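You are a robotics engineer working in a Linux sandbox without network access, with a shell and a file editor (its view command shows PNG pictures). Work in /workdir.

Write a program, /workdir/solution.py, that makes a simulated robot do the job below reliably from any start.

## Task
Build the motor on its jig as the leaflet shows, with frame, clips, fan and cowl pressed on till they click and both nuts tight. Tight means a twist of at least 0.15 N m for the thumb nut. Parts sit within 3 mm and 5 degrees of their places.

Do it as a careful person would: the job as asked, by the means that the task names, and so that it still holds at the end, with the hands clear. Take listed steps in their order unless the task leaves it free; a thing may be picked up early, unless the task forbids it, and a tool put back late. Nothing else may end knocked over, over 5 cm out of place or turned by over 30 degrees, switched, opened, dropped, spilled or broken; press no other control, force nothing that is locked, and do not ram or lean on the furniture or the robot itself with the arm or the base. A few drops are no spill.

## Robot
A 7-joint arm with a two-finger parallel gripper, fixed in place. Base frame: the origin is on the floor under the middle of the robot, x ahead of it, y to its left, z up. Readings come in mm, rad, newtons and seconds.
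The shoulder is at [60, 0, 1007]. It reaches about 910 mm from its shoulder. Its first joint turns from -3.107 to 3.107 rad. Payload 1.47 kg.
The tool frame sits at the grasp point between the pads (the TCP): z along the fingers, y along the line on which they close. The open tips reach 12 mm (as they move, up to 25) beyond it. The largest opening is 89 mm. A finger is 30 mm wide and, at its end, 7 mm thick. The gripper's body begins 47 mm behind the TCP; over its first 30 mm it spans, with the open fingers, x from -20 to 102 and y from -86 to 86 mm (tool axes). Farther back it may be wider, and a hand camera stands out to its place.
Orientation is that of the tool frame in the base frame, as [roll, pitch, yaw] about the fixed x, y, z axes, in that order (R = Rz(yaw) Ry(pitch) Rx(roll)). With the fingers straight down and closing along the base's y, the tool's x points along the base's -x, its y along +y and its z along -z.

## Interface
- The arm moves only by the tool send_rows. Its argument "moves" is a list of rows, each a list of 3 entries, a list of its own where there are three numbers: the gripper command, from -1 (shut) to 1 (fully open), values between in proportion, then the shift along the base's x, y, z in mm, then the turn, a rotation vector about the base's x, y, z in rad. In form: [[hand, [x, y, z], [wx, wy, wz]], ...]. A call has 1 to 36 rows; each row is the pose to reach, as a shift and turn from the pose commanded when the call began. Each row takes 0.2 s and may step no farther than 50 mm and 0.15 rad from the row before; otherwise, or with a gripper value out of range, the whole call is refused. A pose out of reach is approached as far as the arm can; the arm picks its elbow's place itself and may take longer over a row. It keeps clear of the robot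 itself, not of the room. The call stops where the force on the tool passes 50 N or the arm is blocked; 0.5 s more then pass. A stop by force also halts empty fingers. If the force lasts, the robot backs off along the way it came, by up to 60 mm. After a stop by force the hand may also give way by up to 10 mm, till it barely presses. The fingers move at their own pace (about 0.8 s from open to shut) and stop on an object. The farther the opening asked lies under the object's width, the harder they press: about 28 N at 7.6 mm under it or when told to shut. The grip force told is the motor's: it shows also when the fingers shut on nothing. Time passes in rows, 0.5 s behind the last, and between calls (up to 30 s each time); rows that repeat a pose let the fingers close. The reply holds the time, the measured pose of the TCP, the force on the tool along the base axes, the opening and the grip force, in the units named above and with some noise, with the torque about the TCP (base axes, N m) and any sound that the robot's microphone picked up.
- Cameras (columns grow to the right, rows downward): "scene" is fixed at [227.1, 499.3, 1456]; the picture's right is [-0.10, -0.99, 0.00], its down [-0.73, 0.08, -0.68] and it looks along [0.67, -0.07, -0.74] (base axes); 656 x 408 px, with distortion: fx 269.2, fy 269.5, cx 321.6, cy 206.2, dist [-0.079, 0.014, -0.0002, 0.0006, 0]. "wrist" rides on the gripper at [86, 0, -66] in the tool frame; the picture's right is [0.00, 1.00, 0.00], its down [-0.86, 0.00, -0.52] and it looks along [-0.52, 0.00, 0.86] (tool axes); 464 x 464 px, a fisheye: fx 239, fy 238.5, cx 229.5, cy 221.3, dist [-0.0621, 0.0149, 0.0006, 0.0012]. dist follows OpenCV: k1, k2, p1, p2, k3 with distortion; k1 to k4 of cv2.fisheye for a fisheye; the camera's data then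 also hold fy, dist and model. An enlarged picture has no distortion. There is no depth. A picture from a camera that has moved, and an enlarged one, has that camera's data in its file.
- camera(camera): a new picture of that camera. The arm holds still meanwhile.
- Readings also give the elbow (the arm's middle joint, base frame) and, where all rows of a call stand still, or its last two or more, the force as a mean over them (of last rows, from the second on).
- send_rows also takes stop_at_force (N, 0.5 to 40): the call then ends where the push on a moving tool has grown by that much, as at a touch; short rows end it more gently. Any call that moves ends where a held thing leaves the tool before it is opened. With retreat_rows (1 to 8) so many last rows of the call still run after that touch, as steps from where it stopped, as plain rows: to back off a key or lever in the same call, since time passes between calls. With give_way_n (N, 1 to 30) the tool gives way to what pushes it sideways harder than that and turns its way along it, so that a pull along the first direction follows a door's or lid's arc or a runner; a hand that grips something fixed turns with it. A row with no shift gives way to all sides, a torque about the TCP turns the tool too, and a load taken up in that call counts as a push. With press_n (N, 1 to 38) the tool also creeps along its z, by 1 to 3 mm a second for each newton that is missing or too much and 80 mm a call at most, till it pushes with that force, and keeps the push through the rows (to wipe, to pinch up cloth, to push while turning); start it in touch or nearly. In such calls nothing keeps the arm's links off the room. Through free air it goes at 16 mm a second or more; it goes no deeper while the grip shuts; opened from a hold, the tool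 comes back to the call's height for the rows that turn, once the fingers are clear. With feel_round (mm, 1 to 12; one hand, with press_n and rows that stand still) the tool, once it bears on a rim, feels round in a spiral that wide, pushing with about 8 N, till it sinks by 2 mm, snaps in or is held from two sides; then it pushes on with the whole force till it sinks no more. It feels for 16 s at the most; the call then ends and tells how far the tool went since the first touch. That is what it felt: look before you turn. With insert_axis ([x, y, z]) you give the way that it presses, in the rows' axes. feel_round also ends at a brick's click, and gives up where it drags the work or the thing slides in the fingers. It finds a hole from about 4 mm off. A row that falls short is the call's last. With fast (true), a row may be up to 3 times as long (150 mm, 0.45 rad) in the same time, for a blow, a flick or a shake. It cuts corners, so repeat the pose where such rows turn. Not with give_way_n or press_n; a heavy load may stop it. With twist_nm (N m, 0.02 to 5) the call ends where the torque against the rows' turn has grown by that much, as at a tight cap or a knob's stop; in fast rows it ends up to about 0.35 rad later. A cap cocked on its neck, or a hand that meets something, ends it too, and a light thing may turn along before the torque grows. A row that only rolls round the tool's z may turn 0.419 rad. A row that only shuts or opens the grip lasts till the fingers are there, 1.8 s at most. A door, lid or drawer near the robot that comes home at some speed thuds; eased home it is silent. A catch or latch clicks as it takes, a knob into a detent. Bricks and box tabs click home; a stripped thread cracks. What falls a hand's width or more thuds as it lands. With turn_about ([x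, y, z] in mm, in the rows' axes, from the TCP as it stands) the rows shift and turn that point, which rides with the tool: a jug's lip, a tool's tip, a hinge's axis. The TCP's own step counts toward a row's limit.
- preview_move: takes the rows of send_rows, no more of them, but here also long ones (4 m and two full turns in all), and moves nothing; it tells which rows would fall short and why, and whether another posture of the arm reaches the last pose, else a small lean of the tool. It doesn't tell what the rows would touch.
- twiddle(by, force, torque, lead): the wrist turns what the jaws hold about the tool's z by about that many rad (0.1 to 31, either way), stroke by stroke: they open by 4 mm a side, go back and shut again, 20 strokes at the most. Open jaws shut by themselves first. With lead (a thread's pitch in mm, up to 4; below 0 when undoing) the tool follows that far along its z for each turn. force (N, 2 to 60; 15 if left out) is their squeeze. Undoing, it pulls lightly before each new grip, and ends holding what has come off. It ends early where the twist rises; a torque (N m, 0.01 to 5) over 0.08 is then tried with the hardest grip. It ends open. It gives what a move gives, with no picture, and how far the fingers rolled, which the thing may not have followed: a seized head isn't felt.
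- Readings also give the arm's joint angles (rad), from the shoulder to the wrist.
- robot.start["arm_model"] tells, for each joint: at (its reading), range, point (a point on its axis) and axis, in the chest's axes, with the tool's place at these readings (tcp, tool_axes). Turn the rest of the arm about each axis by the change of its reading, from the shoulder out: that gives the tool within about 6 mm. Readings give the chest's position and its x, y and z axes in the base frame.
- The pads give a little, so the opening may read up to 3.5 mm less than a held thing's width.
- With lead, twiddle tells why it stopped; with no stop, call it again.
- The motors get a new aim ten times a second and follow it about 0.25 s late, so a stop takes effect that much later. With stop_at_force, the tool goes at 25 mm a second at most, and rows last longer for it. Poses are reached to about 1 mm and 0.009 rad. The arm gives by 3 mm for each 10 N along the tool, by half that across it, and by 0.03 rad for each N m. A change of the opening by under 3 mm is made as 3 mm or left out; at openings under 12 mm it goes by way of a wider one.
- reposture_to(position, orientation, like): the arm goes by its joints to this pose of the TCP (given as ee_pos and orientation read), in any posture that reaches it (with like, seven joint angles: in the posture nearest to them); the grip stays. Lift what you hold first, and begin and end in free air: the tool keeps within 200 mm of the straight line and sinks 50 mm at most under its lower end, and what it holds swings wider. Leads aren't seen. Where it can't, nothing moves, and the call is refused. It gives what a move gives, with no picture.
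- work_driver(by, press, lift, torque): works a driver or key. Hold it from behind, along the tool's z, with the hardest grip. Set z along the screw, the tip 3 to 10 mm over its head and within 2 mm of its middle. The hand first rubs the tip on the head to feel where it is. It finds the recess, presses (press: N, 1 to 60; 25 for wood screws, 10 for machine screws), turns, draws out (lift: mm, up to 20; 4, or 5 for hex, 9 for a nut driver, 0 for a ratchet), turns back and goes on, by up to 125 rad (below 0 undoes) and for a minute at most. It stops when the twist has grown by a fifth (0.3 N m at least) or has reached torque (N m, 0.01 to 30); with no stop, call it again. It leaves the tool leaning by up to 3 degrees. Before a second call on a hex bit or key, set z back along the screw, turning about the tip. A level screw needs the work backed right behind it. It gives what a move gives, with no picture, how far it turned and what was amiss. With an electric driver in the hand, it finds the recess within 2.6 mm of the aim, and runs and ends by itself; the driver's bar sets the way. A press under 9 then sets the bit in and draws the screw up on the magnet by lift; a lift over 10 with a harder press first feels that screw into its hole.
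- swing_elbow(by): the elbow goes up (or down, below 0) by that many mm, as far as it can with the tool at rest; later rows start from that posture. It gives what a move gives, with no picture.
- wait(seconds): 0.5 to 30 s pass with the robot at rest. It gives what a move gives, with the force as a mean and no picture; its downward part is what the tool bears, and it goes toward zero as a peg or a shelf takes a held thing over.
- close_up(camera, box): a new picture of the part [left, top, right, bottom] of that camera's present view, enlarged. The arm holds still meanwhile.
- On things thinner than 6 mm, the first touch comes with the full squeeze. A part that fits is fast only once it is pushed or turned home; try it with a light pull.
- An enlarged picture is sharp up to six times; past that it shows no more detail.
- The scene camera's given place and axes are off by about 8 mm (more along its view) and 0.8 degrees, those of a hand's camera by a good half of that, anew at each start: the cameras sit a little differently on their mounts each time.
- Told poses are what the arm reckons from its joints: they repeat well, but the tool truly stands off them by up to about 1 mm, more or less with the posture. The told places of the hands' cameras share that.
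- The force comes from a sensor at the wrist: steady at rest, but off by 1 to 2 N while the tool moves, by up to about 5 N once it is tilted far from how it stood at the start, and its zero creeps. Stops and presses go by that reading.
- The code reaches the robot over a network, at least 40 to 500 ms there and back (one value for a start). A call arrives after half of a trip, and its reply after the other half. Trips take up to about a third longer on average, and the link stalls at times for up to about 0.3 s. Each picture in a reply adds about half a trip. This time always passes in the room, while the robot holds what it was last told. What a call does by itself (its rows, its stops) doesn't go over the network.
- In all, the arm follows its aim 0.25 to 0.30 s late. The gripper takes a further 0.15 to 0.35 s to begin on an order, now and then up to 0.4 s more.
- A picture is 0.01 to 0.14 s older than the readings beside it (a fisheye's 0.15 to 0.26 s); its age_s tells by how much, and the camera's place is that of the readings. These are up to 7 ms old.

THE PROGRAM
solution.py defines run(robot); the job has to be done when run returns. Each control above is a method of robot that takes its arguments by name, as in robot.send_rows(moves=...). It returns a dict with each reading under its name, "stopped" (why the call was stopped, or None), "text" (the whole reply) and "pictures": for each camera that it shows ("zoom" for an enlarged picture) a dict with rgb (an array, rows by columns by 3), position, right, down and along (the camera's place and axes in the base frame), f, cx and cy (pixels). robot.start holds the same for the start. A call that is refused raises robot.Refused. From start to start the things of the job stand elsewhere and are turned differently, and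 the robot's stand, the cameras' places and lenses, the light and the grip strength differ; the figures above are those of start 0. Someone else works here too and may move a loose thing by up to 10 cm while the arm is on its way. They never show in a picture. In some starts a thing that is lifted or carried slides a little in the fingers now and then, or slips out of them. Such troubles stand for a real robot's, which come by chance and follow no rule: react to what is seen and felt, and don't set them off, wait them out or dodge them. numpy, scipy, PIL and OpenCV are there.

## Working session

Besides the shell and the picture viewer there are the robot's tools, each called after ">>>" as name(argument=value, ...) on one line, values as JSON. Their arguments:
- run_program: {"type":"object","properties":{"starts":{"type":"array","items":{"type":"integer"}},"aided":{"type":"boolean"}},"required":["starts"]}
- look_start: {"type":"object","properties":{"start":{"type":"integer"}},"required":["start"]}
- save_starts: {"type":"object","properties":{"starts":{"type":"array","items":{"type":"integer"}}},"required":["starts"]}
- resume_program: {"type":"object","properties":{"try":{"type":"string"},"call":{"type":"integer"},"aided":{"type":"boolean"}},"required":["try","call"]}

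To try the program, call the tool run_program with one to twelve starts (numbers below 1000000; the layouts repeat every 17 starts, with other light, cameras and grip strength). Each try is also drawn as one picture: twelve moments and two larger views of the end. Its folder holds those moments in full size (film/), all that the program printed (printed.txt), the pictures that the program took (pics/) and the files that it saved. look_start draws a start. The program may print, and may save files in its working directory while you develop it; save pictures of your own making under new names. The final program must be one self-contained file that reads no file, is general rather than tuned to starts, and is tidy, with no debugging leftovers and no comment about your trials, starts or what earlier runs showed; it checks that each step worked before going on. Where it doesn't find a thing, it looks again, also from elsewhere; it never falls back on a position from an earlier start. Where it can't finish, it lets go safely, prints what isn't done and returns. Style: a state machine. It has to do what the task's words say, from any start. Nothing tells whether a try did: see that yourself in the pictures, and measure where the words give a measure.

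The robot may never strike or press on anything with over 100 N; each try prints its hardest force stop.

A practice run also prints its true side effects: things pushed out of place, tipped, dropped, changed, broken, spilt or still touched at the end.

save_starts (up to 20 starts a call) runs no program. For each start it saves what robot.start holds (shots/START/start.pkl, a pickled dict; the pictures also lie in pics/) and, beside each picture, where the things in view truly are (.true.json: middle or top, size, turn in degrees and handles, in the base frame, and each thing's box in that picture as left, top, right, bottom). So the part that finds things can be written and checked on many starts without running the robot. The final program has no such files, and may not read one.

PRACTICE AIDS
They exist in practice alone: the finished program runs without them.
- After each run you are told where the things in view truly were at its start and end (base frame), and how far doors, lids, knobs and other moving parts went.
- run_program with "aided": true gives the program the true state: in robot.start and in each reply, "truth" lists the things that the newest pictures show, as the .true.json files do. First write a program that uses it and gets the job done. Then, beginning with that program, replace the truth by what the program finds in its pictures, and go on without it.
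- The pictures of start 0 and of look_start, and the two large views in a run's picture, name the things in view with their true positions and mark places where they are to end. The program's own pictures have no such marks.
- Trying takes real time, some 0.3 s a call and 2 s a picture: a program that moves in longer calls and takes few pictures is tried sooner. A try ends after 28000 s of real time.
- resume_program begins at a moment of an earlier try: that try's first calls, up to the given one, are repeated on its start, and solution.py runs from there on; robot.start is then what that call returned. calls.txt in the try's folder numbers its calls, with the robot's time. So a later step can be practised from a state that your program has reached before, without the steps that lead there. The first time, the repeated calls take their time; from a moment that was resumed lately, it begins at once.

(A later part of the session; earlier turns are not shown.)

```bash
cd /workdir; ls; wc -l src/*; cat src/a_geom.py src/b_shapes.py
```

```text
__pycache__
dev
pics
runs
shots
solution.py
src
start0
   81 src/a_geom.py
  227 src/b_shapes.py
  221 src/c_vision.py
  125 src/d_hand.py
   89 src/e_job.py
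  743 total
"""Builds the leaflet's small motor on its jig.

The hand camera is calibrated on the jig, the bench is searched for the parts, and a state machine
takes each part through find, pick, carry, fit and check. Parts are located by fitting their edges
to close-ups. Lengths are in mm and angles in rad; poses are 4 x 4 matrices in the base frame.
"""
from dataclasses import dataclass, field

import cv2
import numpy as np
from scipy.optimize import least_squares
from scipy.spatial.transform import Rotation

PI = np.pi
DEG = PI / 180


class Trouble(Exception):
    """Something did not go as it should; the message says what."""


# ------------------------------------------------------------------------------------------ poses

def pose(position=(0, 0, 0), yaw=0.0, lean=(0, 0, 0)):
    """The pose at a position, turned by the rotation vector lean and then by yaw about the vertical."""
    out = np.eye(4)
    out[:3, :3] = (Rotation.from_rotvec([0, 0, yaw]) * Rotation.from_rotvec(lean)).as_matrix()
    out[:3, 3] = position
    return out


def shift(x=0.0, y=0.0, z=0.0):
    return pose((x, y, z))


def inverse(frame):
    return np.linalg.inv(frame)


def carry(frame, points):
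    """Points of a frame, in the frame that it is given in."""
    return np.asarray(points, float) @ frame[:3, :3].T + frame[:3, 3]


def turn_of(matrix):
    return Rotation.from_matrix(matrix[:3, :3]).as_rotvec()


def yaw_of(frame):
    return np.arctan2(frame[1, 0], frame[0, 0])


def tilt_of(frame):
    return np.arccos(np.clip(frame[2, 2], -1, 1))


def wrap(angle, period=2 * PI):
    return (angle + period / 2) % period - period / 2


def heading(angle):
    return np.array([np.cos(angle), np.sin(angle), 0.0])


def gap(first, second):
    """The level distance between two poses."""
    return np.linalg.norm(first[:2, 3] - second[:2, 3])


def upright(frame):
    return pose(frame[:3, 3], yaw_of(frame))


FINGERS_DOWN = np.diag([1.0, -1.0, -1.0, 1.0])


def tool_pose(position, yaw, tilt=0.0):
    """The tool with its camera's side towards yaw; with tilt the fingers point that way as well."""
    return pose(position, yaw, (0, -tilt, 0)) @ FINGERS_DOWN


# ----------------------------------------------------------------------------------------- shapes
# An outline is a function that gives the signed distance from it, below zero inside.

def disc(radius, x0=0.0, y0=0.0):
    return lambda x, y: np.hypot(x - x0, y - y0) - radius


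def box(length, width, x0=0.0, y0=0.0):
    return lambda x, y: np.maximum(abs(x - x0) - length / 2, abs(y - y0) - width / 2)


def wedge(half_angle):
    """A sector about the y axis."""
    return lambda x, y: abs(x) * np.cos(half_angle) - y * np.sin(half_angle)


def mirrored(outline):
    return lambda x, y: outline(abs(x), abs(y))


def joined(*outlines):
    return lambda x, y: np.min([outline(x, y) for outline in outlines], axis=0)


def common(*outlines):
    return lambda x, y: np.max([outline(x, y) for outline in outlines], axis=0)


def without(outline, *holes):
    return lambda x, y: np.maximum(outline(x, y), -joined(*holes)(x, y))


def ring(outer, inner):
    return without(disc(outer), disc(inner))


STUD = 43.0                     # from the motor's axis to each stud
FLANK = np.arcsin(18 / STUD)    # slant of a flange's flat sides


def flange(x, y):
    """The lozenge of the end shields and the brush plate."""
    x, y = abs(x), abs(y)
    along = x * np.cos(FLANK) - y * np.sin(FLANK)
    flat = x * np.sin(FLANK) + y * np.cos(FLANK) - 29
    end = np.where(along > STUD * np.cos(FLANK), np.hypot(x - STUD, y) - 11, flat)
    return np.where(along < 0, np.hypot(x, y) - 29, end)


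def normals(outline, points, step=0.01):
    x, y = points.T
    slope = np.c_[outline(x + step, y) - outline(x - step, y), outline(x, y + step) - outline(x, y - step)]
    return slope / np.maximum(np.linalg.norm(slope, axis=1, keepdims=True), 1e-9)


class Prism:
    """An outline drawn out from foot to top. Its top rim and its sides may show as clean edges."""

    def __init__(self, outline, foot, top, rim=True, sides=False, reach=60):
        self.outline, self.foot, self.top, self.shows_rim, self.shows_sides = outline, foot, top, rim, sides
        self.loops = []
        if rim or sides:
            grid = np.arange(-reach, reach, 0.2)
            inside = (outline(*np.meshgrid(grid, grid)) < 0).astype(np.uint8)
            for contour in cv2.findContours(inside, cv2.RETR_LIST, cv2.CHAIN_APPROX_NONE)[0]:
                points = grid[contour[:, 0]]
                for _ in range(2):
                    points = points - normals(outline, points) * outline(*points.T)[:, None]
                self.loops.append((points, normals(outline, points)))

    def rim(self):
        """Points and directions along the top rim, away from corners."""
        edges = [np.zeros((0, 6))]
        for points, normal in self.loops if self.shows_rim else ():
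            smooth = (np.roll(normal, 5, 0) * np.roll(normal, -5, 0)).sum(1) > 0.6
            keep = np.flatnonzero(smooth)[::int(np.clip(len(points) / 60, 3, 12))]
            level = np.zeros(len(keep))
            edges.append(np.c_[points[keep], level + self.top, -normal[keep, 1], normal[keep, 0], level])
        return np.vstack(edges)

    def silhouette(self, eye):
        """Points and directions along the upright edges that bound it as seen from eye."""
        edges = [np.zeros((0, 6))]
        heights = np.arange(self.foot + 1.2, self.top - 1, 1.5)
        for points, normal in self.loops if self.shows_sides else ():
            sight = points - eye[:2]
            facing = (normal * sight).sum(1) < 0
            for index in np.flatnonzero(facing != np.roll(facing, 1)):
                edges.append(np.array([[*points[index], z, 0, 0, 1] for z in heights]).reshape(-1, 6))
        return np.vstack(edges)


class Shape:
    """A thing's prisms. The one with index face is its most telling top face, and paint is that face's colour.

    It looks the same after a turn by period (0 for a round thing).
    """

    def __init__(self, name, prisms, paint=None, period=0.0, face=0):
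        self.name, self.prisms, self.paint, self.period = name, prisms, paint, period
        self.face = prisms[face]
        self.height = max(prism.top for prism in prisms)
        self.rims = np.vstack([prism.rim() for prism in prisms])
        self.radius = max([np.linalg.norm(points, axis=1).max() for p in prisms for points, _ in p.loops] or [0])

    def holds(self, points, margin=0.0):
        """Which of the points (in its own frame) lie inside it, grown by the margin."""
        inside = np.zeros(points.shape[:-1], bool)
        for prism in self.prisms:
            level = (points[..., 2] > prism.foot - margin) & (points[..., 2] < prism.top + margin)
            inside[level] |= prism.outline(points[level][:, 0], points[level][:, 1]) < margin
        return inside

    def edges(self, eye):
        return np.vstack([self.rims] + [prism.silhouette(eye) for prism in self.prisms])

    def spots(self, low, high):
        """Points on the plane of its face whose distance from the face's outline lies between low and high."""
        grid = np.linspace(-1, 1, 48) * (self.radius + max(high, 0))
        x, y = (axis.ravel() for axis in np.meshgrid(grid, grid))
        distance = self.face.outline(x, y)
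        keep = (distance > low) & (distance < high)
        return np.c_[x[keep], y[keep], np.full(keep.sum(), self.face.top)]


@dataclass
class Paint:
    """A colour: the logarithms of red and of blue over green, and the range of brightness beside the bench's."""
    red: float
    blue: float
    spread: float
    darkest: float = 0.0
    lightest: float = 9.0


METAL = Paint(0.0, 0.0, 0.10, darkest=0.7)
BLACK = Paint(0.04, 0.0, 0.12, lightest=0.85)
BLUE = Paint(-0.5, 0.5, 0.3)
ORANGE = Paint(0.65, -0.6, 0.25)
BRASS = Paint(0.35, -0.95, 0.3)
BROWN = Paint(0.48, -0.2, 0.2)
RED = Paint(0.9, -0.1, 0.35)

STUD_HOLES = mirrored(disc(3.5, STUD))
LUGS = joined(disc(29), mirrored(disc(10, STUD)), box(2 * STUD, 16))

JIG = Shape("jig", [
    Prism(box(155.4, 103.6), -33, -24, reach=85),
    Prism(joined(ring(25.9, 9), mirrored(disc(7.8, STUD))), -24, 0),
    Prism(mirrored(disc(3, 33.7, 21.2)), -24, 10, rim=False)], BLACK, PI)
DRIVE_SHIELD = Shape("drive end shield", [
    Prism(without(flange, disc(6.5)), 0, 7.5, rim=False),
    Prism(without(flange, disc(13.2)), 7.5, 9.8, rim=False),
    Prism(flange, 9.7, 9.8),
    Prism(ring(24.1, 14.15), 9.8, 13.9),
    Prism(mirrored(disc(3, STUD)), 9.8, 24, rim=False)], METAL, PI, face=2)
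FAN_SHIELD = Shape("fan end shield", [
    Prism(without(flange, disc(6.5), STUD_HOLES), 0, 11.9),
    Prism(ring(25.7, 23.6), 11.9, 15.7)], METAL, PI)
BEARING = Shape("bearing", [
    Prism(ring(10.7, 7.41), 7.9, 8),
    Prism(ring(13, 5.2), 0, 7.9, rim=False, sides=True)], RED)
FRAME = Shape("frame", [
    Prism(without(LUGS, disc(24.95)), 52, 59.6),
    Prism(ring(29, 25), 0, 52, rim=False, sides=True),
    Prism(without(LUGS, disc(25), mirrored(disc(3.35, STUD))), 0, 7.8),
    Prism(mirrored(disc(3, STUD)), 59.6, 110, rim=False, sides=True)], BLUE, PI)
MAGNET = Shape("magnet", [
    Prism(common(ring(24.4, 18.7), wedge(54.6 * DEG)), 0, 54, sides=True)], BLACK, 2 * PI)
ARMATURE = Shape("armature", [
    Prism(disc(17.5), 40, 78, sides=True),
    Prism(disc(14), 78, 86, rim=False),
    Prism(disc(10), 86, 106.5, sides=True),
    Prism(disc(6.5), 106.5, 114, rim=False, sides=True),
    Prism(disc(4.9), 114, 127, rim=False, sides=True),
    Prism(disc(3.9), 127, 146, rim=False, sides=True),
    Prism(disc(5), 0, 40, rim=False)], ORANGE, face=2)
BRUSH_PLATE = Shape("brush plate", [
    Prism(without(flange, disc(11), STUD_HOLES), 0, 6),
    Prism(mirrored(without(box(14, 14.6, 0, 20.3), box(10.8, 16, 0, 18))), 6, 11, rim=False)], BROWN, PI)
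BRUSH = Shape("brush", [Prism(box(9.9, 14.9), 0, 13.7, sides=True)], BLACK, PI)
CLIP = Shape("clip", [
    Prism(box(18.9, 12.9), 14.6, 16.8),
    Prism(mirrored(box(2.1, 12.9, 8.4)), 0, 14.6, rim=False, sides=True)], ORANGE, PI)
SLEEVE = Shape("sleeve", [Prism(ring(7.47, 4.24), 0, 20)], METAL)
NUT = Shape("thumb nut", [
    Prism(ring(10.75, 3.33), 14, 15),
    Prism(ring(11.4, 3.33), 0, 14, rim=False)], BRASS)
FAN = Shape("fan", [
    Prism(ring(22.46, 20.89), 0, 13.9),
    Prism(ring(8, 4.13), 0, 14.9)], METAL)
COWL = Shape("cowl", [
    Prism(ring(28.8, 26.14), 0, 24),
    Prism(disc(26), 22, 23.9, rim=False)], BLACK)


def tip_reach(width):
    """How far the finger tips stand beyond the TCP at an opening; the fingers swing on 55 mm links."""
    return np.sqrt(55 ** 2 - (width / 2 - 9) ** 2) - 29.8


def fingers(width):
    """The fingers as a shape in the tool's frame, a little oversize."""
    tip = tip_reach(width)
    return Shape("fingers", [
        Prism(mirrored(box(32, 10, 0, width / 2 + 4)), tip - 32, tip + 1, rim=False),
        Prism(mirrored(box(36, 30, 0, width / 2 + 13)), -47, tip - 32, rim=False),
        Prism(box(44, 110), -150, -45, rim=False)])


@dataclass
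class Thing:
    """A shape somewhere, and how well the pictures bear that out (0 to 1)."""
    shape: Shape
    pose: np.ndarray
    score: float = 1.0

    @property
    def middle(self):
        """The middle of its face."""
        rim = self.shape.face.rim()
        return carry(self.pose, (rim[:, :3].min(0) + rim[:, :3].max(0)) / 2)

    def holds(self, points, margin=0.0):
        return self.shape.holds(carry(inverse(self.pose), points), margin)
```

```bash
cd /workdir; cat src/c_vision.py
```

```text
# ----------------------------------------------------------------------------------------- vision

class View:
    """A picture of the hand camera, with the camera's pose corrected by the calibration."""

    def __init__(self, picture, tool, width):
        self.picture, self.tool, self.width = picture, tool, width
        self.image = cv2.GaussianBlur(picture["rgb"].astype(np.float32), (0, 0), 0.7)
        axes = np.array([picture["right"], picture["down"], picture["along"]]).T
        self.told = pose(picture["position"], lean=turn_of(axes))
        self.camera = self.told

    def correct(self, mount, bias):
        self.camera = shift(*-bias) @ self.told @ mount
        return self

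    @property
    def eye(self):
        return self.camera[:3, 3]

    def project(self, points):
        return lens(self.picture, (points - self.eye) @ self.camera[:3, :3])

    def inside(self, pixels, border=3):
        size = np.array(self.image.shape[1::-1])
        return ((pixels > border) & (pixels < size - 1 - border)).all(-1)

    def sample(self, pixels):
        """The colours at a table of pixels."""
        grid = pixels.astype(np.float32)
        return cv2.remap(self.image, grid[..., 0], grid[..., 1], cv2.INTER_CUBIC, borderMode=cv2.BORDER_REPLICATE)

    def visible(self, points, screens):
        """Which points are in the picture and hidden neither by the fingers nor by the things in screens."""
        towards = self.eye - points
        towards /= np.linalg.norm(towards, axis=1, keepdims=True)
        steps = np.r_[np.arange(0.8, 12, 0.8), np.arange(12, 100, 2.0)]
        rays = points[:, None] + steps[:, None] * towards[:, None]
        free = self.inside(self.project(points))
        for screen in [Thing(fingers(self.width), self.tool), *screens]:
            free[free] &= ~screen.holds(rays[free], -0.15).any(1)
        return free

    def edges_of(self, thing, screens=()):
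        """The thing's edge points, in its own frame, that should show."""
        edges = thing.shape.edges(carry(inverse(thing.pose), self.eye))
        return edges[self.visible(carry(thing.pose, edges[:, :3]), [thing, *screens])]

    def scale(self, point):
        """Pixels per mm at a point."""
        return self.picture["f"] / ((point - self.eye) @ self.camera[:3, 2])

    def trace(self, frame, edges, reach):
        """Looks across each edge point for the picture's edge: its pixel, the direction across, and if one is there."""
        points = carry(frame, edges[:, :3])
        pixels = self.project(points)
        along = self.project(points + 0.1 * edges[:, 3:] @ frame[:3, :3].T) - pixels
        along /= np.maximum(np.linalg.norm(along, axis=1, keepdims=True), 1e-9)
        across = np.c_[along[:, 1], -along[:, 0]]
        steps = np.arange(-reach - 1, reach + 1.01, 0.5)
        line = pixels[:, None] + steps[:, None] * across[:, None]
        profile = np.mean([self.sample(line + side * along[:, None]) for side in (-2, -1, 0, 1, 2)], axis=0)
        slope = np.linalg.norm(profile[:, 2:] - profile[:, :-2], axis=2)
        before, here, after, steps = slope[:, :-2], slope[:, 1:-1], slope[:, 2:], steps[2:-2]
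        merit = ((here >= before) & (here >= after)) * np.sqrt(here) * np.exp(-0.5 * (steps / (0.8 * reach)) ** 2)
        pick = np.arange(len(edges)), merit.argmax(1)
        bend = np.minimum(before[pick] - 2 * here[pick] + after[pick], -1e-6)
        offset = steps[pick[1]] + np.clip(0.25 * (before[pick] - after[pick]) / bend, -0.5, 0.5)
        return pixels + offset[:, None] * across, across, (merit[pick] > 0) & (here[pick] > 2.5)

    def misfit(self, frame, edges, trace):
        """How many pixels each traced edge lies from where the frame puts it."""
        pixels, across, found = trace
        return ((self.project(carry(frame, edges[:, :3])) - pixels) * across).sum(1)[found]

    def colour(self, points, screens=()):
        """The median colour at those of the points that show, or None."""
        points = points[self.visible(points, screens)] if len(points) else points
        return np.median(self.sample(self.project(points)[None])[0], axis=0) if len(points) > 3 else None


def lens(picture, points):
    """The pixels of points given in the camera's own axes."""
    flat, depth = points[..., :2], points[..., 2:]
    if picture.get("model") == "fisheye":
        radius = np.maximum(np.linalg.norm(flat, axis=-1, keepdims=True), 1e-9)
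        angle = np.arctan2(radius, depth)
        flat = flat / radius * angle * np.polyval([*picture["dist"][::-1], 1], angle ** 2)
    else:
        flat = flat / np.maximum(depth, 1e-3)
    return flat * [picture["f"], picture.get("fy", picture["f"])] + [picture["cx"], picture["cy"]]


class Plan:
    """A picture redrawn on a square of a plane (the frame's x and y), as a map of edge directions."""

    def __init__(self, view, frame, half, cell):
        self.view, self.frame, self.cell = view, frame, cell
        self.count = int(half / cell)
        grid = np.arange(-self.count, self.count + 1) * cell
        x, y = np.meshgrid(grid, grid)
        pixels = view.project(carry(frame, np.stack([x, y, 0 * x], -1)))
        fineness = view.scale(frame[:3, 3]) * cell
        image = cv2.GaussianBlur(view.image, (0, 0), max(0.5 * fineness, 0.3))
        image = cv2.remap(image, *pixels.astype(np.float32).transpose(2, 0, 1), cv2.INTER_LINEAR,
                          borderMode=cv2.BORDER_REPLICATE)
        self.known = view.inside(pixels)
        image = np.log(cv2.GaussianBlur(image, (0, 0), 0.7) + 25)
        dx, dy = cv2.Scharr(image, -1, 1, 0) / 32, cv2.Scharr(image, -1, 0, 1) / 32
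        xx, yy, xy = (dx * dx).sum(2), (dy * dy).sum(2), (dx * dy).sum(2)
        floor = 0.02 ** 2 + 4 * np.median((xx + yy)[self.known]) if self.known.any() else 1.0
        weight = (self.known / (xx + yy + floor)).astype(np.float32)
        self.directions = [(xx - yy) * weight, 2 * xy * weight]

    def search(self, shape, level, yaws, count=1, within=np.inf):
        """The places where the shape's rims match best, with the shape's foot at that level over the plane."""
        eye = carry(inverse(self.frame), self.view.eye)
        grow = eye[2] / (eye[2] - level - shape.face.top)
        rims = shape.rims[abs(shape.rims[:, 2] - shape.face.top) < 2.5]
        size = int(shape.radius * grow / self.cell) + 2
        best, best_yaw = np.full(self.known.shape, -1.0), np.zeros(self.known.shape)
        for yaw in yaws:
            turn = pose(yaw=yaw)[:2, :2]
            column, row = (np.round(rims[:, :2] @ turn.T * grow / self.cell).astype(int) + size).T
            double = 2 * (np.arctan2(rims[:, 4], rims[:, 3]) + yaw + PI / 2)
            match = 0
            for direction, weight in zip(self.directions, (np.cos(double), np.sin(double))):
                kernel = np.zeros((2 * size + 1,) * 2, np.float32)
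                np.add.at(kernel, (row, column), weight / len(rims))
                match = match + cv2.filter2D(direction, -1, kernel, borderType=cv2.BORDER_CONSTANT)
            best_yaw[match > best] = yaw
            best = np.maximum(best, match)
        rows, columns = np.indices(best.shape)
        best[np.hypot(rows - self.count, columns - self.count) * self.cell > within] = -1
        things = []
        for _ in range(count):
            row, column = np.unravel_index(best.argmax(), best.shape)
            spot = eye[:2] + ((np.array([column, row]) - self.count) * self.cell - eye[:2]) / grow
            things.append(Thing(shape, self.frame @ pose((*spot, level), best_yaw[row, column]), best[row, column]))
            best[np.hypot(rows - row, columns - column) * self.cell < max(8.0, 0.4 * shape.radius)] = -1
        return things


def yaws_of(shape, cell, span=None):
    """Turns to try for a shape on a map with such cells: all, or those within span of zero."""
    if not shape.period:
        return [0.0]
    span = shape.period / 2 if span is None else min(span, shape.period / 2)
    count = int(np.ceil(span * shape.radius / (2.0 * cell)))
    return np.linspace(-span, span, 2 * count + 1)


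def fit(views, thing, slack, screens=(), reach=1.5):
    """The thing moved onto its edges in the views. slack is the doubt about its pose along and about its own axes.

    The score is the share of its rims that the pictures show in their places.
    """
    shape, start = thing.shape, thing.pose @ shift(z=thing.shape.face.top)
    slack = np.array(slack, float)
    if not shape.period:
        slack[5] = 1e-5

    def moved(change):
        return start @ pose(change[:3] * slack[:3], lean=change[3:] * slack[3:]) @ shift(z=-shape.face.top)

    change = np.zeros(6)
    reach_px = max(3.0, reach * views[0].scale(start[:3, 3]))
    for pixels in (reach_px, (reach_px + 3) / 2.5, 2.5, 2.0):
        now = Thing(shape, moved(change))
        edges = [view.edges_of(now, screens) for view in views]
        if min(map(len, edges)) < 8:
            return Thing(shape, now.pose, 0.0)
        traces = [view.trace(now.pose, points, pixels) for view, points in zip(views, edges)]

        def errors(guess):
            misfits = np.concatenate([v.misfit(moved(guess), e, t) for v, e, t in zip(views, edges, traces)])
            softened = np.sign(misfits) * np.sqrt(np.log1p((misfits / (pixels / 4)) ** 2))
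            return np.r_[softened * 0.5, guess]

        change = least_squares(errors, change, method="lm", max_nfev=70, x_scale=1.0, diff_step=None).x
    result = moved(change)
    support = []
    for view, points in zip(views, edges):
        rims = points[points[:, 5] == 0]
        if len(rims):
            near = abs(view.misfit(result, rims, view.trace(result, rims, 3.0)))
            support.append((near < max(0.8, 0.15 * view.scale(start[:3, 3]))).sum() / len(rims))
    return Thing(shape, result, float(np.mean(support)) if support else 0.0)


RESTING = (5, 5, 1.0, 0.005, 0.005, 0.2)    # doubt about a thing that rests at a known height
FREE = (5, 5, 5, 0.2, 0.2, 0.2)             # doubt about a thing that may be anywhere near


class Palette:
    """Judges colours against the jig's neutral grey and the bench's own colour."""

    def __init__(self, grey, bench):
        self.white, self.bench = grey / grey[1], bench

    def tint(self, colour):
        red, green, blue = np.log(np.maximum(colour, 0) / self.white + 2)
        return np.array([red - green, blue - green])

    def likeness(self, colour, paint):
        if colour is None:
            return 0.0
        light = colour.mean() / self.bench.mean()
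        off_light = max(np.log(max(paint.darkest, 1e-3) / light), np.log(light / paint.lightest), 0) / 0.15
        off_tint = np.linalg.norm(self.tint(colour) - [paint.red, paint.blue]) / paint.spread
        return float(np.exp(-0.25 * (off_tint ** 2 + off_light ** 2) ** 2))

    def is_bench(self, colour):
        return colour is not None and np.linalg.norm(self.tint(colour) - self.tint(self.bench)) < 0.1

    def match(self, view, thing, screens=()):
        """How well the colour of the thing's face agrees with its paint, 0 to 1."""
        spots = carry(thing.pose, thing.shape.spots(-99, -0.55))
        return self.likeness(view.colour(spots, [thing, *screens]), thing.shape.paint)
```

```bash
cd /workdir; cat src/d_hand.py src/e_job.py dev/t_survey.py dev/build.sh
```

```text
# ----------------------------------------------------------------------------------------- motion

WIDEST = 89.0


def bearing_of(position):
    """The direction of a position from the shoulder."""
    return np.arctan2(position[1], position[0] - 60)


def wrist_turn(tool):
    """About how far the wrist is turned from its middle, where the camera faces away from the shoulder."""
    return wrap(yaw_of(tool) - bearing_of(tool[:3, 3]))


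def path(start, end, stride, swing):
    """Poses from start to end in a straight line; the wrist turns the way that keeps it off its stops."""
    first = bearing_of(start[:3, 3]) + wrist_turn(start)
    turn = bearing_of(end[:3, 3]) + wrist_turn(end) - first
    level = pose(yaw=-first) @ start
    lean = turn_of(pose(yaw=-first - turn) @ end @ inverse(level))
    line = end[:3, 3] - start[:3, 3]
    count = int(np.ceil(max(np.linalg.norm(line) / stride, (abs(turn) + np.linalg.norm(lean)) / swing, 1e-6)))
    poses = []
    for share in np.arange(1, count + 1) / count:
        step = pose(yaw=first + share * turn, lean=share * lean) @ level
        step[:3, 3] = start[:3, 3] + share * line
        poses.append(step)
    return poses


class Hand:
    """The tool: where it is told to be (aim), where it is (pose), what it feels, hears and sees."""

    def __init__(self, robot):
        self.robot, self.command, self.sounds = robot, 1.0, []
        self.read(robot.start)
        self.aim = self.pose.copy()
        self.lens = robot.start["pictures"]["wrist"]
        self.on_tool = inverse(self.pose) @ View(self.lens, self.pose, self.width).told
        self.mount, self.bias = np.eye(4), np.zeros(3)

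    def read(self, reply):
        self.reply = reply
        self.pose = pose(reply["ee_pos"], lean=Rotation.from_euler("xyz", reply["orientation"]).as_rotvec())
        self.force = np.array(reply["wrist_force"])
        self.width = reply["opening"]
        self.sounds += [line for line in reply["text"].splitlines() if line.startswith(("sound", "heard"))]
        return reply

    @property
    def position(self):
        return self.pose[:3, 3]

    def rows(self, poses):
        return [[self.command, (step[:3, 3] - self.aim[:3, 3]).tolist(), turn_of(step @ inverse(self.aim)).tolist()]
                for step in poses]

    def run(self, poses, **limits):
        """Sends poses as rows. True if the arm ran through them all."""
        while poses:
            count = 1
            while count < min(len(poses), 36) and np.linalg.norm(turn_of(poses[count] @ inverse(self.aim))) < 2.8:
                count += 1
            batch, poses = poses[:count], poses[count:]
            reply = self.read(self.robot.send_rows(moves=self.rows(batch), **limits))
            if reply["stopped"] or "out of reach" in reply["text"]:
                self.aim = self.pose.copy()
                return False
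            self.aim = batch[-1].copy()
        return True

    def move(self, *targets, width=None, stride=45.0, swing=0.14, rest=0, **limits):
        """Goes through the targets in straight lines and rests for some rows. True if it got there."""
        if width is not None:
            self.command = float(np.clip(2 * width / WIDEST - 1, -1, 1))
        poses = [self.aim]
        for target in targets:
            poses += path(poses[-1], target, stride, swing)
        return self.run(poses[1:] + [poses[-1]] * rest, **limits)

    def grip(self, width):
        self.move(width=width, rest=2)

    def can_reach(self, *targets):
        poses = [self.aim]
        for target in targets:
            poses += path(poses[-1], target, 400, 1.0)
        return "would fall short" not in self.robot.preview_move(moves=self.rows(poses[1:]))

    def straighten(self, target):
        """Goes to the target with the elbow up and the wrist off its stops."""
        bearing = bearing_of(target[:3, 3])
        self.read(self.robot.reposture_to(
            position=target[:3, 3].tolist(), orientation=Rotation.from_matrix(target[:3, :3]).as_euler("xyz").tolist(),
            like=[bearing, 0.0, 0.0, 1.8, 0.0, 1.3, -wrist_turn(target)]))
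        self.aim = self.pose.copy() if self.reply["stopped"] else target.copy()

    def eye_at(self, position, yaw, tilt=0.0):
        """The tool's pose that puts the camera at a position."""
        tool = tool_pose((0, 0, 0), yaw, tilt)
        return shift(*(position - carry(tool, self.on_tool[:3, 3]))) @ tool

    def seen(self, picture):
        view = View(picture, self.pose.copy(), self.width).correct(self.mount, self.bias)
        view.reading = self.pose.copy()
        view.tool[:3, 3] = view.told[:3, 3] - self.bias - self.pose[:3, :3] @ self.on_tool[:3, 3]
        return view

    def look_wide(self):
        return self.seen(self.robot.camera(camera="wrist")["pictures"]["wrist"])

    def look(self, points, margin=0.0):
        """A close-up that takes in the points, with a margin around them."""
        local = carry(inverse(self.pose @ self.on_tool @ self.mount), np.atleast_2d(points))
        pixels = lens(self.lens, local)
        extra = margin * self.lens["f"] / np.linalg.norm(local, axis=1, keepdims=True)
        low, high = (pixels - extra).min(0), (pixels + extra).max(0)
        size = np.array(self.lens["rgb"].shape[1::-1])
        half = np.clip((high - low).max() / 2, size.min() / 12, size.min() / 3)
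        middle = np.clip((low + high) / 2, half, size - half)
        corners = [int(round(value)) for value in (*(middle - half), *(middle + half))]
        return self.seen(self.robot.close_up(camera="wrist", box=corners)["pictures"]["zoom"])


class Job:
    def __init__(self, robot):
        self.hand = Hand(robot)

    def find_jig(self):
        """Looks around ahead of the robot for the jig, at any height that a bench may have."""
        hand = self.hand
        high = max(hand.position[2], 1080.0)
        hand.move(shift(z=high - hand.position[2]) @ hand.aim, width=WIDEST)
        for bearing in np.array([0, 30, -30, 60, -60]) * DEG:
            lookout = tool_pose([60, 0, high] + 430 * heading(bearing), bearing)
            hand.straighten(lookout)
            hand.move(rest=2)
            view = hand.look_wide()
            guesses = []
            for drop in 250 * 1.05 ** np.arange(17):
                plan = Plan(view, pose(view.eye - [0, 0, drop]), 1.2 * drop, 2.5)
                for guess in plan.search(JIG, 24, yaws_of(JIG, 2.5), count=2):
                    guesses.append(guess)
            guesses.sort(key=lambda guess: -guess.score)
            fits = [fit([view], guess, (5, 5, 15, 0.003, 0.003, 0.1), reach=4) for guess in guesses[:6]]
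            for guess in sorted(fits, key=lambda guess: -guess.score)[:2]:
                if guess.score > 0.5:
                    eye = guess.pose[:3, 3] + [0, 0, 300]
                    hand.move(hand.eye_at(eye, bearing_of(eye)), rest=2)
                    near = hand.look(guess.pose[:3, 3], 130)
                    jig = self.jig_in(near, guess, 25)
                    if jig.score > 0.6:
                        self.jig = jig
                        return
        raise Trouble("the jig is nowhere to be seen")

    def jig_in(self, view, guess, doubt):
        """The jig as one view shows it, within doubt of the guess."""
        finds = []
        for rise in np.arange(-doubt // 8, doubt // 8 + 1) * 8.0:
            plan = Plan(view, upright(guess.pose) @ shift(z=rise - 24), 100 + doubt, 1.5)
            finds += plan.search(JIG, 24, yaws_of(JIG, 1.5, 5 * DEG), within=doubt + 10)
        return fit([view], max(finds, key=lambda find: find.score), (5, 5, 8, 0.01, 0.01, 0.1), reach=3)

    def calibrate(self):
        """Views the jig from all round to learn how the camera sits on the hand, and touches it for the height."""
        hand, centre = self.hand, self.jig.pose[:3, 3]
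        views, edges, traces = [], [], []
        for turn, slant, distance in ((110, 25, 240), (40, 40, 230), (-30, 10, 250), (-110, 35, 230), (-60, 42, 200),
                                      (10, 20, 200)):
            yaw = bearing_of(centre) + turn * DEG
            eye = centre + distance * (np.sin(slant * DEG) * heading(yaw) + [0, 0, np.cos(slant * DEG)])
            self.travel(hand.eye_at(eye, yaw), rest=4)
            view = hand.look(carry(self.jig.pose, JIG.rims[:, :3]), 8)
            jig = self.jig_in(view, self.jig, 8)
            if jig.score > 0.5:
                views.append(view)
                edges.append(view.edges_of(jig))
                traces.append(view.trace(jig.pose, edges[-1], 2.5))
        if len(views) < 4:
            raise Trouble("the jig does not show clearly enough to calibrate the camera")
        self.solve_mount(views, edges, traces)
        hand.move(shift(z=60) @ hand.aim)

    def solve_mount(self, views, edges, traces):
        hand = self.hand
        terms = np.vstack([np.c_[view.reading[:3, :3], np.eye(3)[:, :2]] for view in views])
        offsets = np.concatenate([view.told[:3, 3] - view.reading[:3, 3] for view in views])
        solved = np.linalg.lstsq(terms, offsets, rcond=None)[0]
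        hand.on_tool[:3, 3], hand.bias = solved[:3], np.r_[solved[3:], 0]

        def unpack(x):
            turn = pose(lean=turn_of(hand.on_tool))
            mount = inverse(turn) @ pose((x[0], x[1], 0), lean=x[2:5] / 200) @ turn
            return mount, upright(self.jig.pose) @ pose(x[5:8], x[8] / 100)

        def errors(x):
            mount, jig = unpack(x)
            return np.concatenate([view.correct(mount, hand.bias).misfit(jig, points, trace)
                                   for view, points, trace in zip(views, edges, traces)])

        x = least_squares(errors, np.zeros(9), loss="soft_l1").x
        x = least_squares(errors, x, loss="cauchy", f_scale=0.5).x
        hand.mount, self.jig.pose = unpack(x)
        self.calviews = views
        print('cal', x.round(2), np.median(abs(errors(x))), hand.bias, hand.on_tool[:3, 3], self.jig.pose[:3, 3], yaw_of(self.jig.pose) / DEG)

    def travel(self, target, **kw):
        hand = self.hand
        top = max(hand.aim[2, 3], target[2, 3], self.jig.pose[2, 3] + 175)
        hand.move(shift(z=top - hand.aim[2, 3]) @ hand.aim, shift(z=top - target[2, 3]) @ target, target, **kw)


import pickle, time
def run(robot):
    np.set_printoptions(precision=2,suppress=True,linewidth=150)
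    t=time.time()
    job=Job(robot); hand=job.hand
    job.find_jig(); print('jig',job.jig.pose[:3,3],yaw_of(job.jig.pose)/DEG,job.jig.score,time.time()-t)
    job.calibrate(); print(time.time()-t)
    J=job.jig.pose
    job.travel(tool_pose(J[:3,3]+[0,0,45]+17*heading(0.4+PI/2)*0,0.4),width=30)
    hand.move(tool_pose(J[:3,3]+[0,0,10],0.4),stride=3,stop_at_force=3)
    dz=hand.position[2]-tip_reach(hand.width)-J[2,3]
    print('touch',hand.position,hand.width,dz)
    turn=pose(lean=turn_of(hand.on_tool))
    hand.mount=inverse(turn)@shift(z=-dz)@turn@hand.mount
    job.jig.pose=shift(z=dz)@J; J=job.jig.pose
    if J[0,0]<0: J=J@pose(yaw=PI)
    views=[]
    hand.move(shift(z=200)@hand.aim,width=WIDEST)
    for u,v in ((-330,-90),(-110,-90),(110,-90),(330,-90),(300,70),(100,70),(-100,70),(-300,70)):
        c=carry(J,(u,v,-33)); b=bearing_of(c)
        eye=c+[0,0,370]+60*heading(b)
        tilt=0
        while True:
            T=hand.eye_at(eye,b,tilt)
            if hand.can_reach(T): break
            eye=eye-15*heading(b); tilt+=3*DEG
        hand.move(T,rest=2)
        vw=hand.look(c,150); views.append((c,vw)); print(u,v,round(tilt/DEG),round(vw.scale(c),2))
    print(time.time()-t)
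    pickle.dump(dict(J=J,mount=hand.mount,bias=hand.bias,cal=[(v.picture,v.tool,v.width) for v in job.calviews],views=[(c,v.picture,v.tool,v.width) for c,v in views]),open('survey.pkl','wb'))
#!/bin/bash
cd /workdir
cat src/[a-z]_*.py > dev/main.py
if [ -n "$1" ]; then cat dev/main.py dev/$1 > solution.py; else cp dev/main.py solution.py; fi
python3 -m py_compile solution.py
```

View /workdir/start0/pics/000_scene.png

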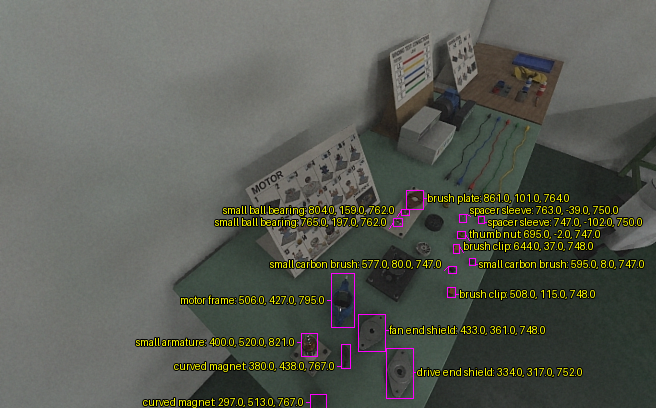

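```bash
cd /workdir; cat dev/mont.py; ls runs runs/009_start0 runs/009_start0/pics; python3 - <<'E'
import pickle,cv2,numpy as np
d=pickle.load(open('runs/009_start0/survey.pkl','rb'))
ims=[v[1]['rgb'] for v in d['views']]
m=np.vstack([np.hstack(ims[:4]),np.hstack(ims[4:])])
cv2.imwrite('pics/s0.png',m[...,::-1])
E
```

```text
import sys
from PIL import Image, ImageDraw
def mont(files,out,cols=3,scale=1.0,label=True):
    ims=[Image.open(f).convert('RGB') for f in files]
    ims=[im.resize((int(im.width*scale),int(im.height*scale)),Image.LANCZOS) for im in ims]
    w=max(i.width for i in ims);h=max(i.height for i in ims)
    rows=(len(ims)+cols-1)//cols
    W=Image.new('RGB',(w*cols,h*rows))
    for k,im in enumerate(ims):
        W.paste(im,((k%cols)*w,(k//cols)*h))
        if label: ImageDraw.Draw(W).text(((k%cols)*w+2,(k//cols)*h+2),files[k].split('/')[-1][:-4],fill=(255,255,0))
    W.save(out)
if __name__=='__main__':
    mont(sys.argv[4:],sys.argv[1],int(sys.argv[2]),float(sys.argv[3]))
runs:
002_start6
003_start4
004_start4
005_start4
006_start4
007_start4
008_start2
009_start0
009_start11
009_start12
009_start7

runs/009_start0:
calls.txt
film
film.png
pics
printed.txt
solution.py
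survey.pkl

runs/009_start0/pics:
000_scene.json
000_scene.png
000_wrist.json
000_wrist.png
005_wrist.json
005_wrist.png
008_zoom.json
008_zoom.png
011_zoom.json
011_zoom.png
013_zoom.json
013_zoom.png
016_zoom.json
016_zoom.png
018_zoom.json
018_zoom.png
021_zoom.json
021_zoom.png
024_zoom.json
024_zoom.png
033_zoom.json
033_zoom.png
036_zoom.json
036_zoom.png
040_zoom.json
040_zoom.png
044_zoom.json
044_zoom.png
053_zoom.json
053_zoom.png
057_zoom.json
057_zoom.png
061_zoom.json
061_zoom.png
064_zoom.json
064_zoom.png
```

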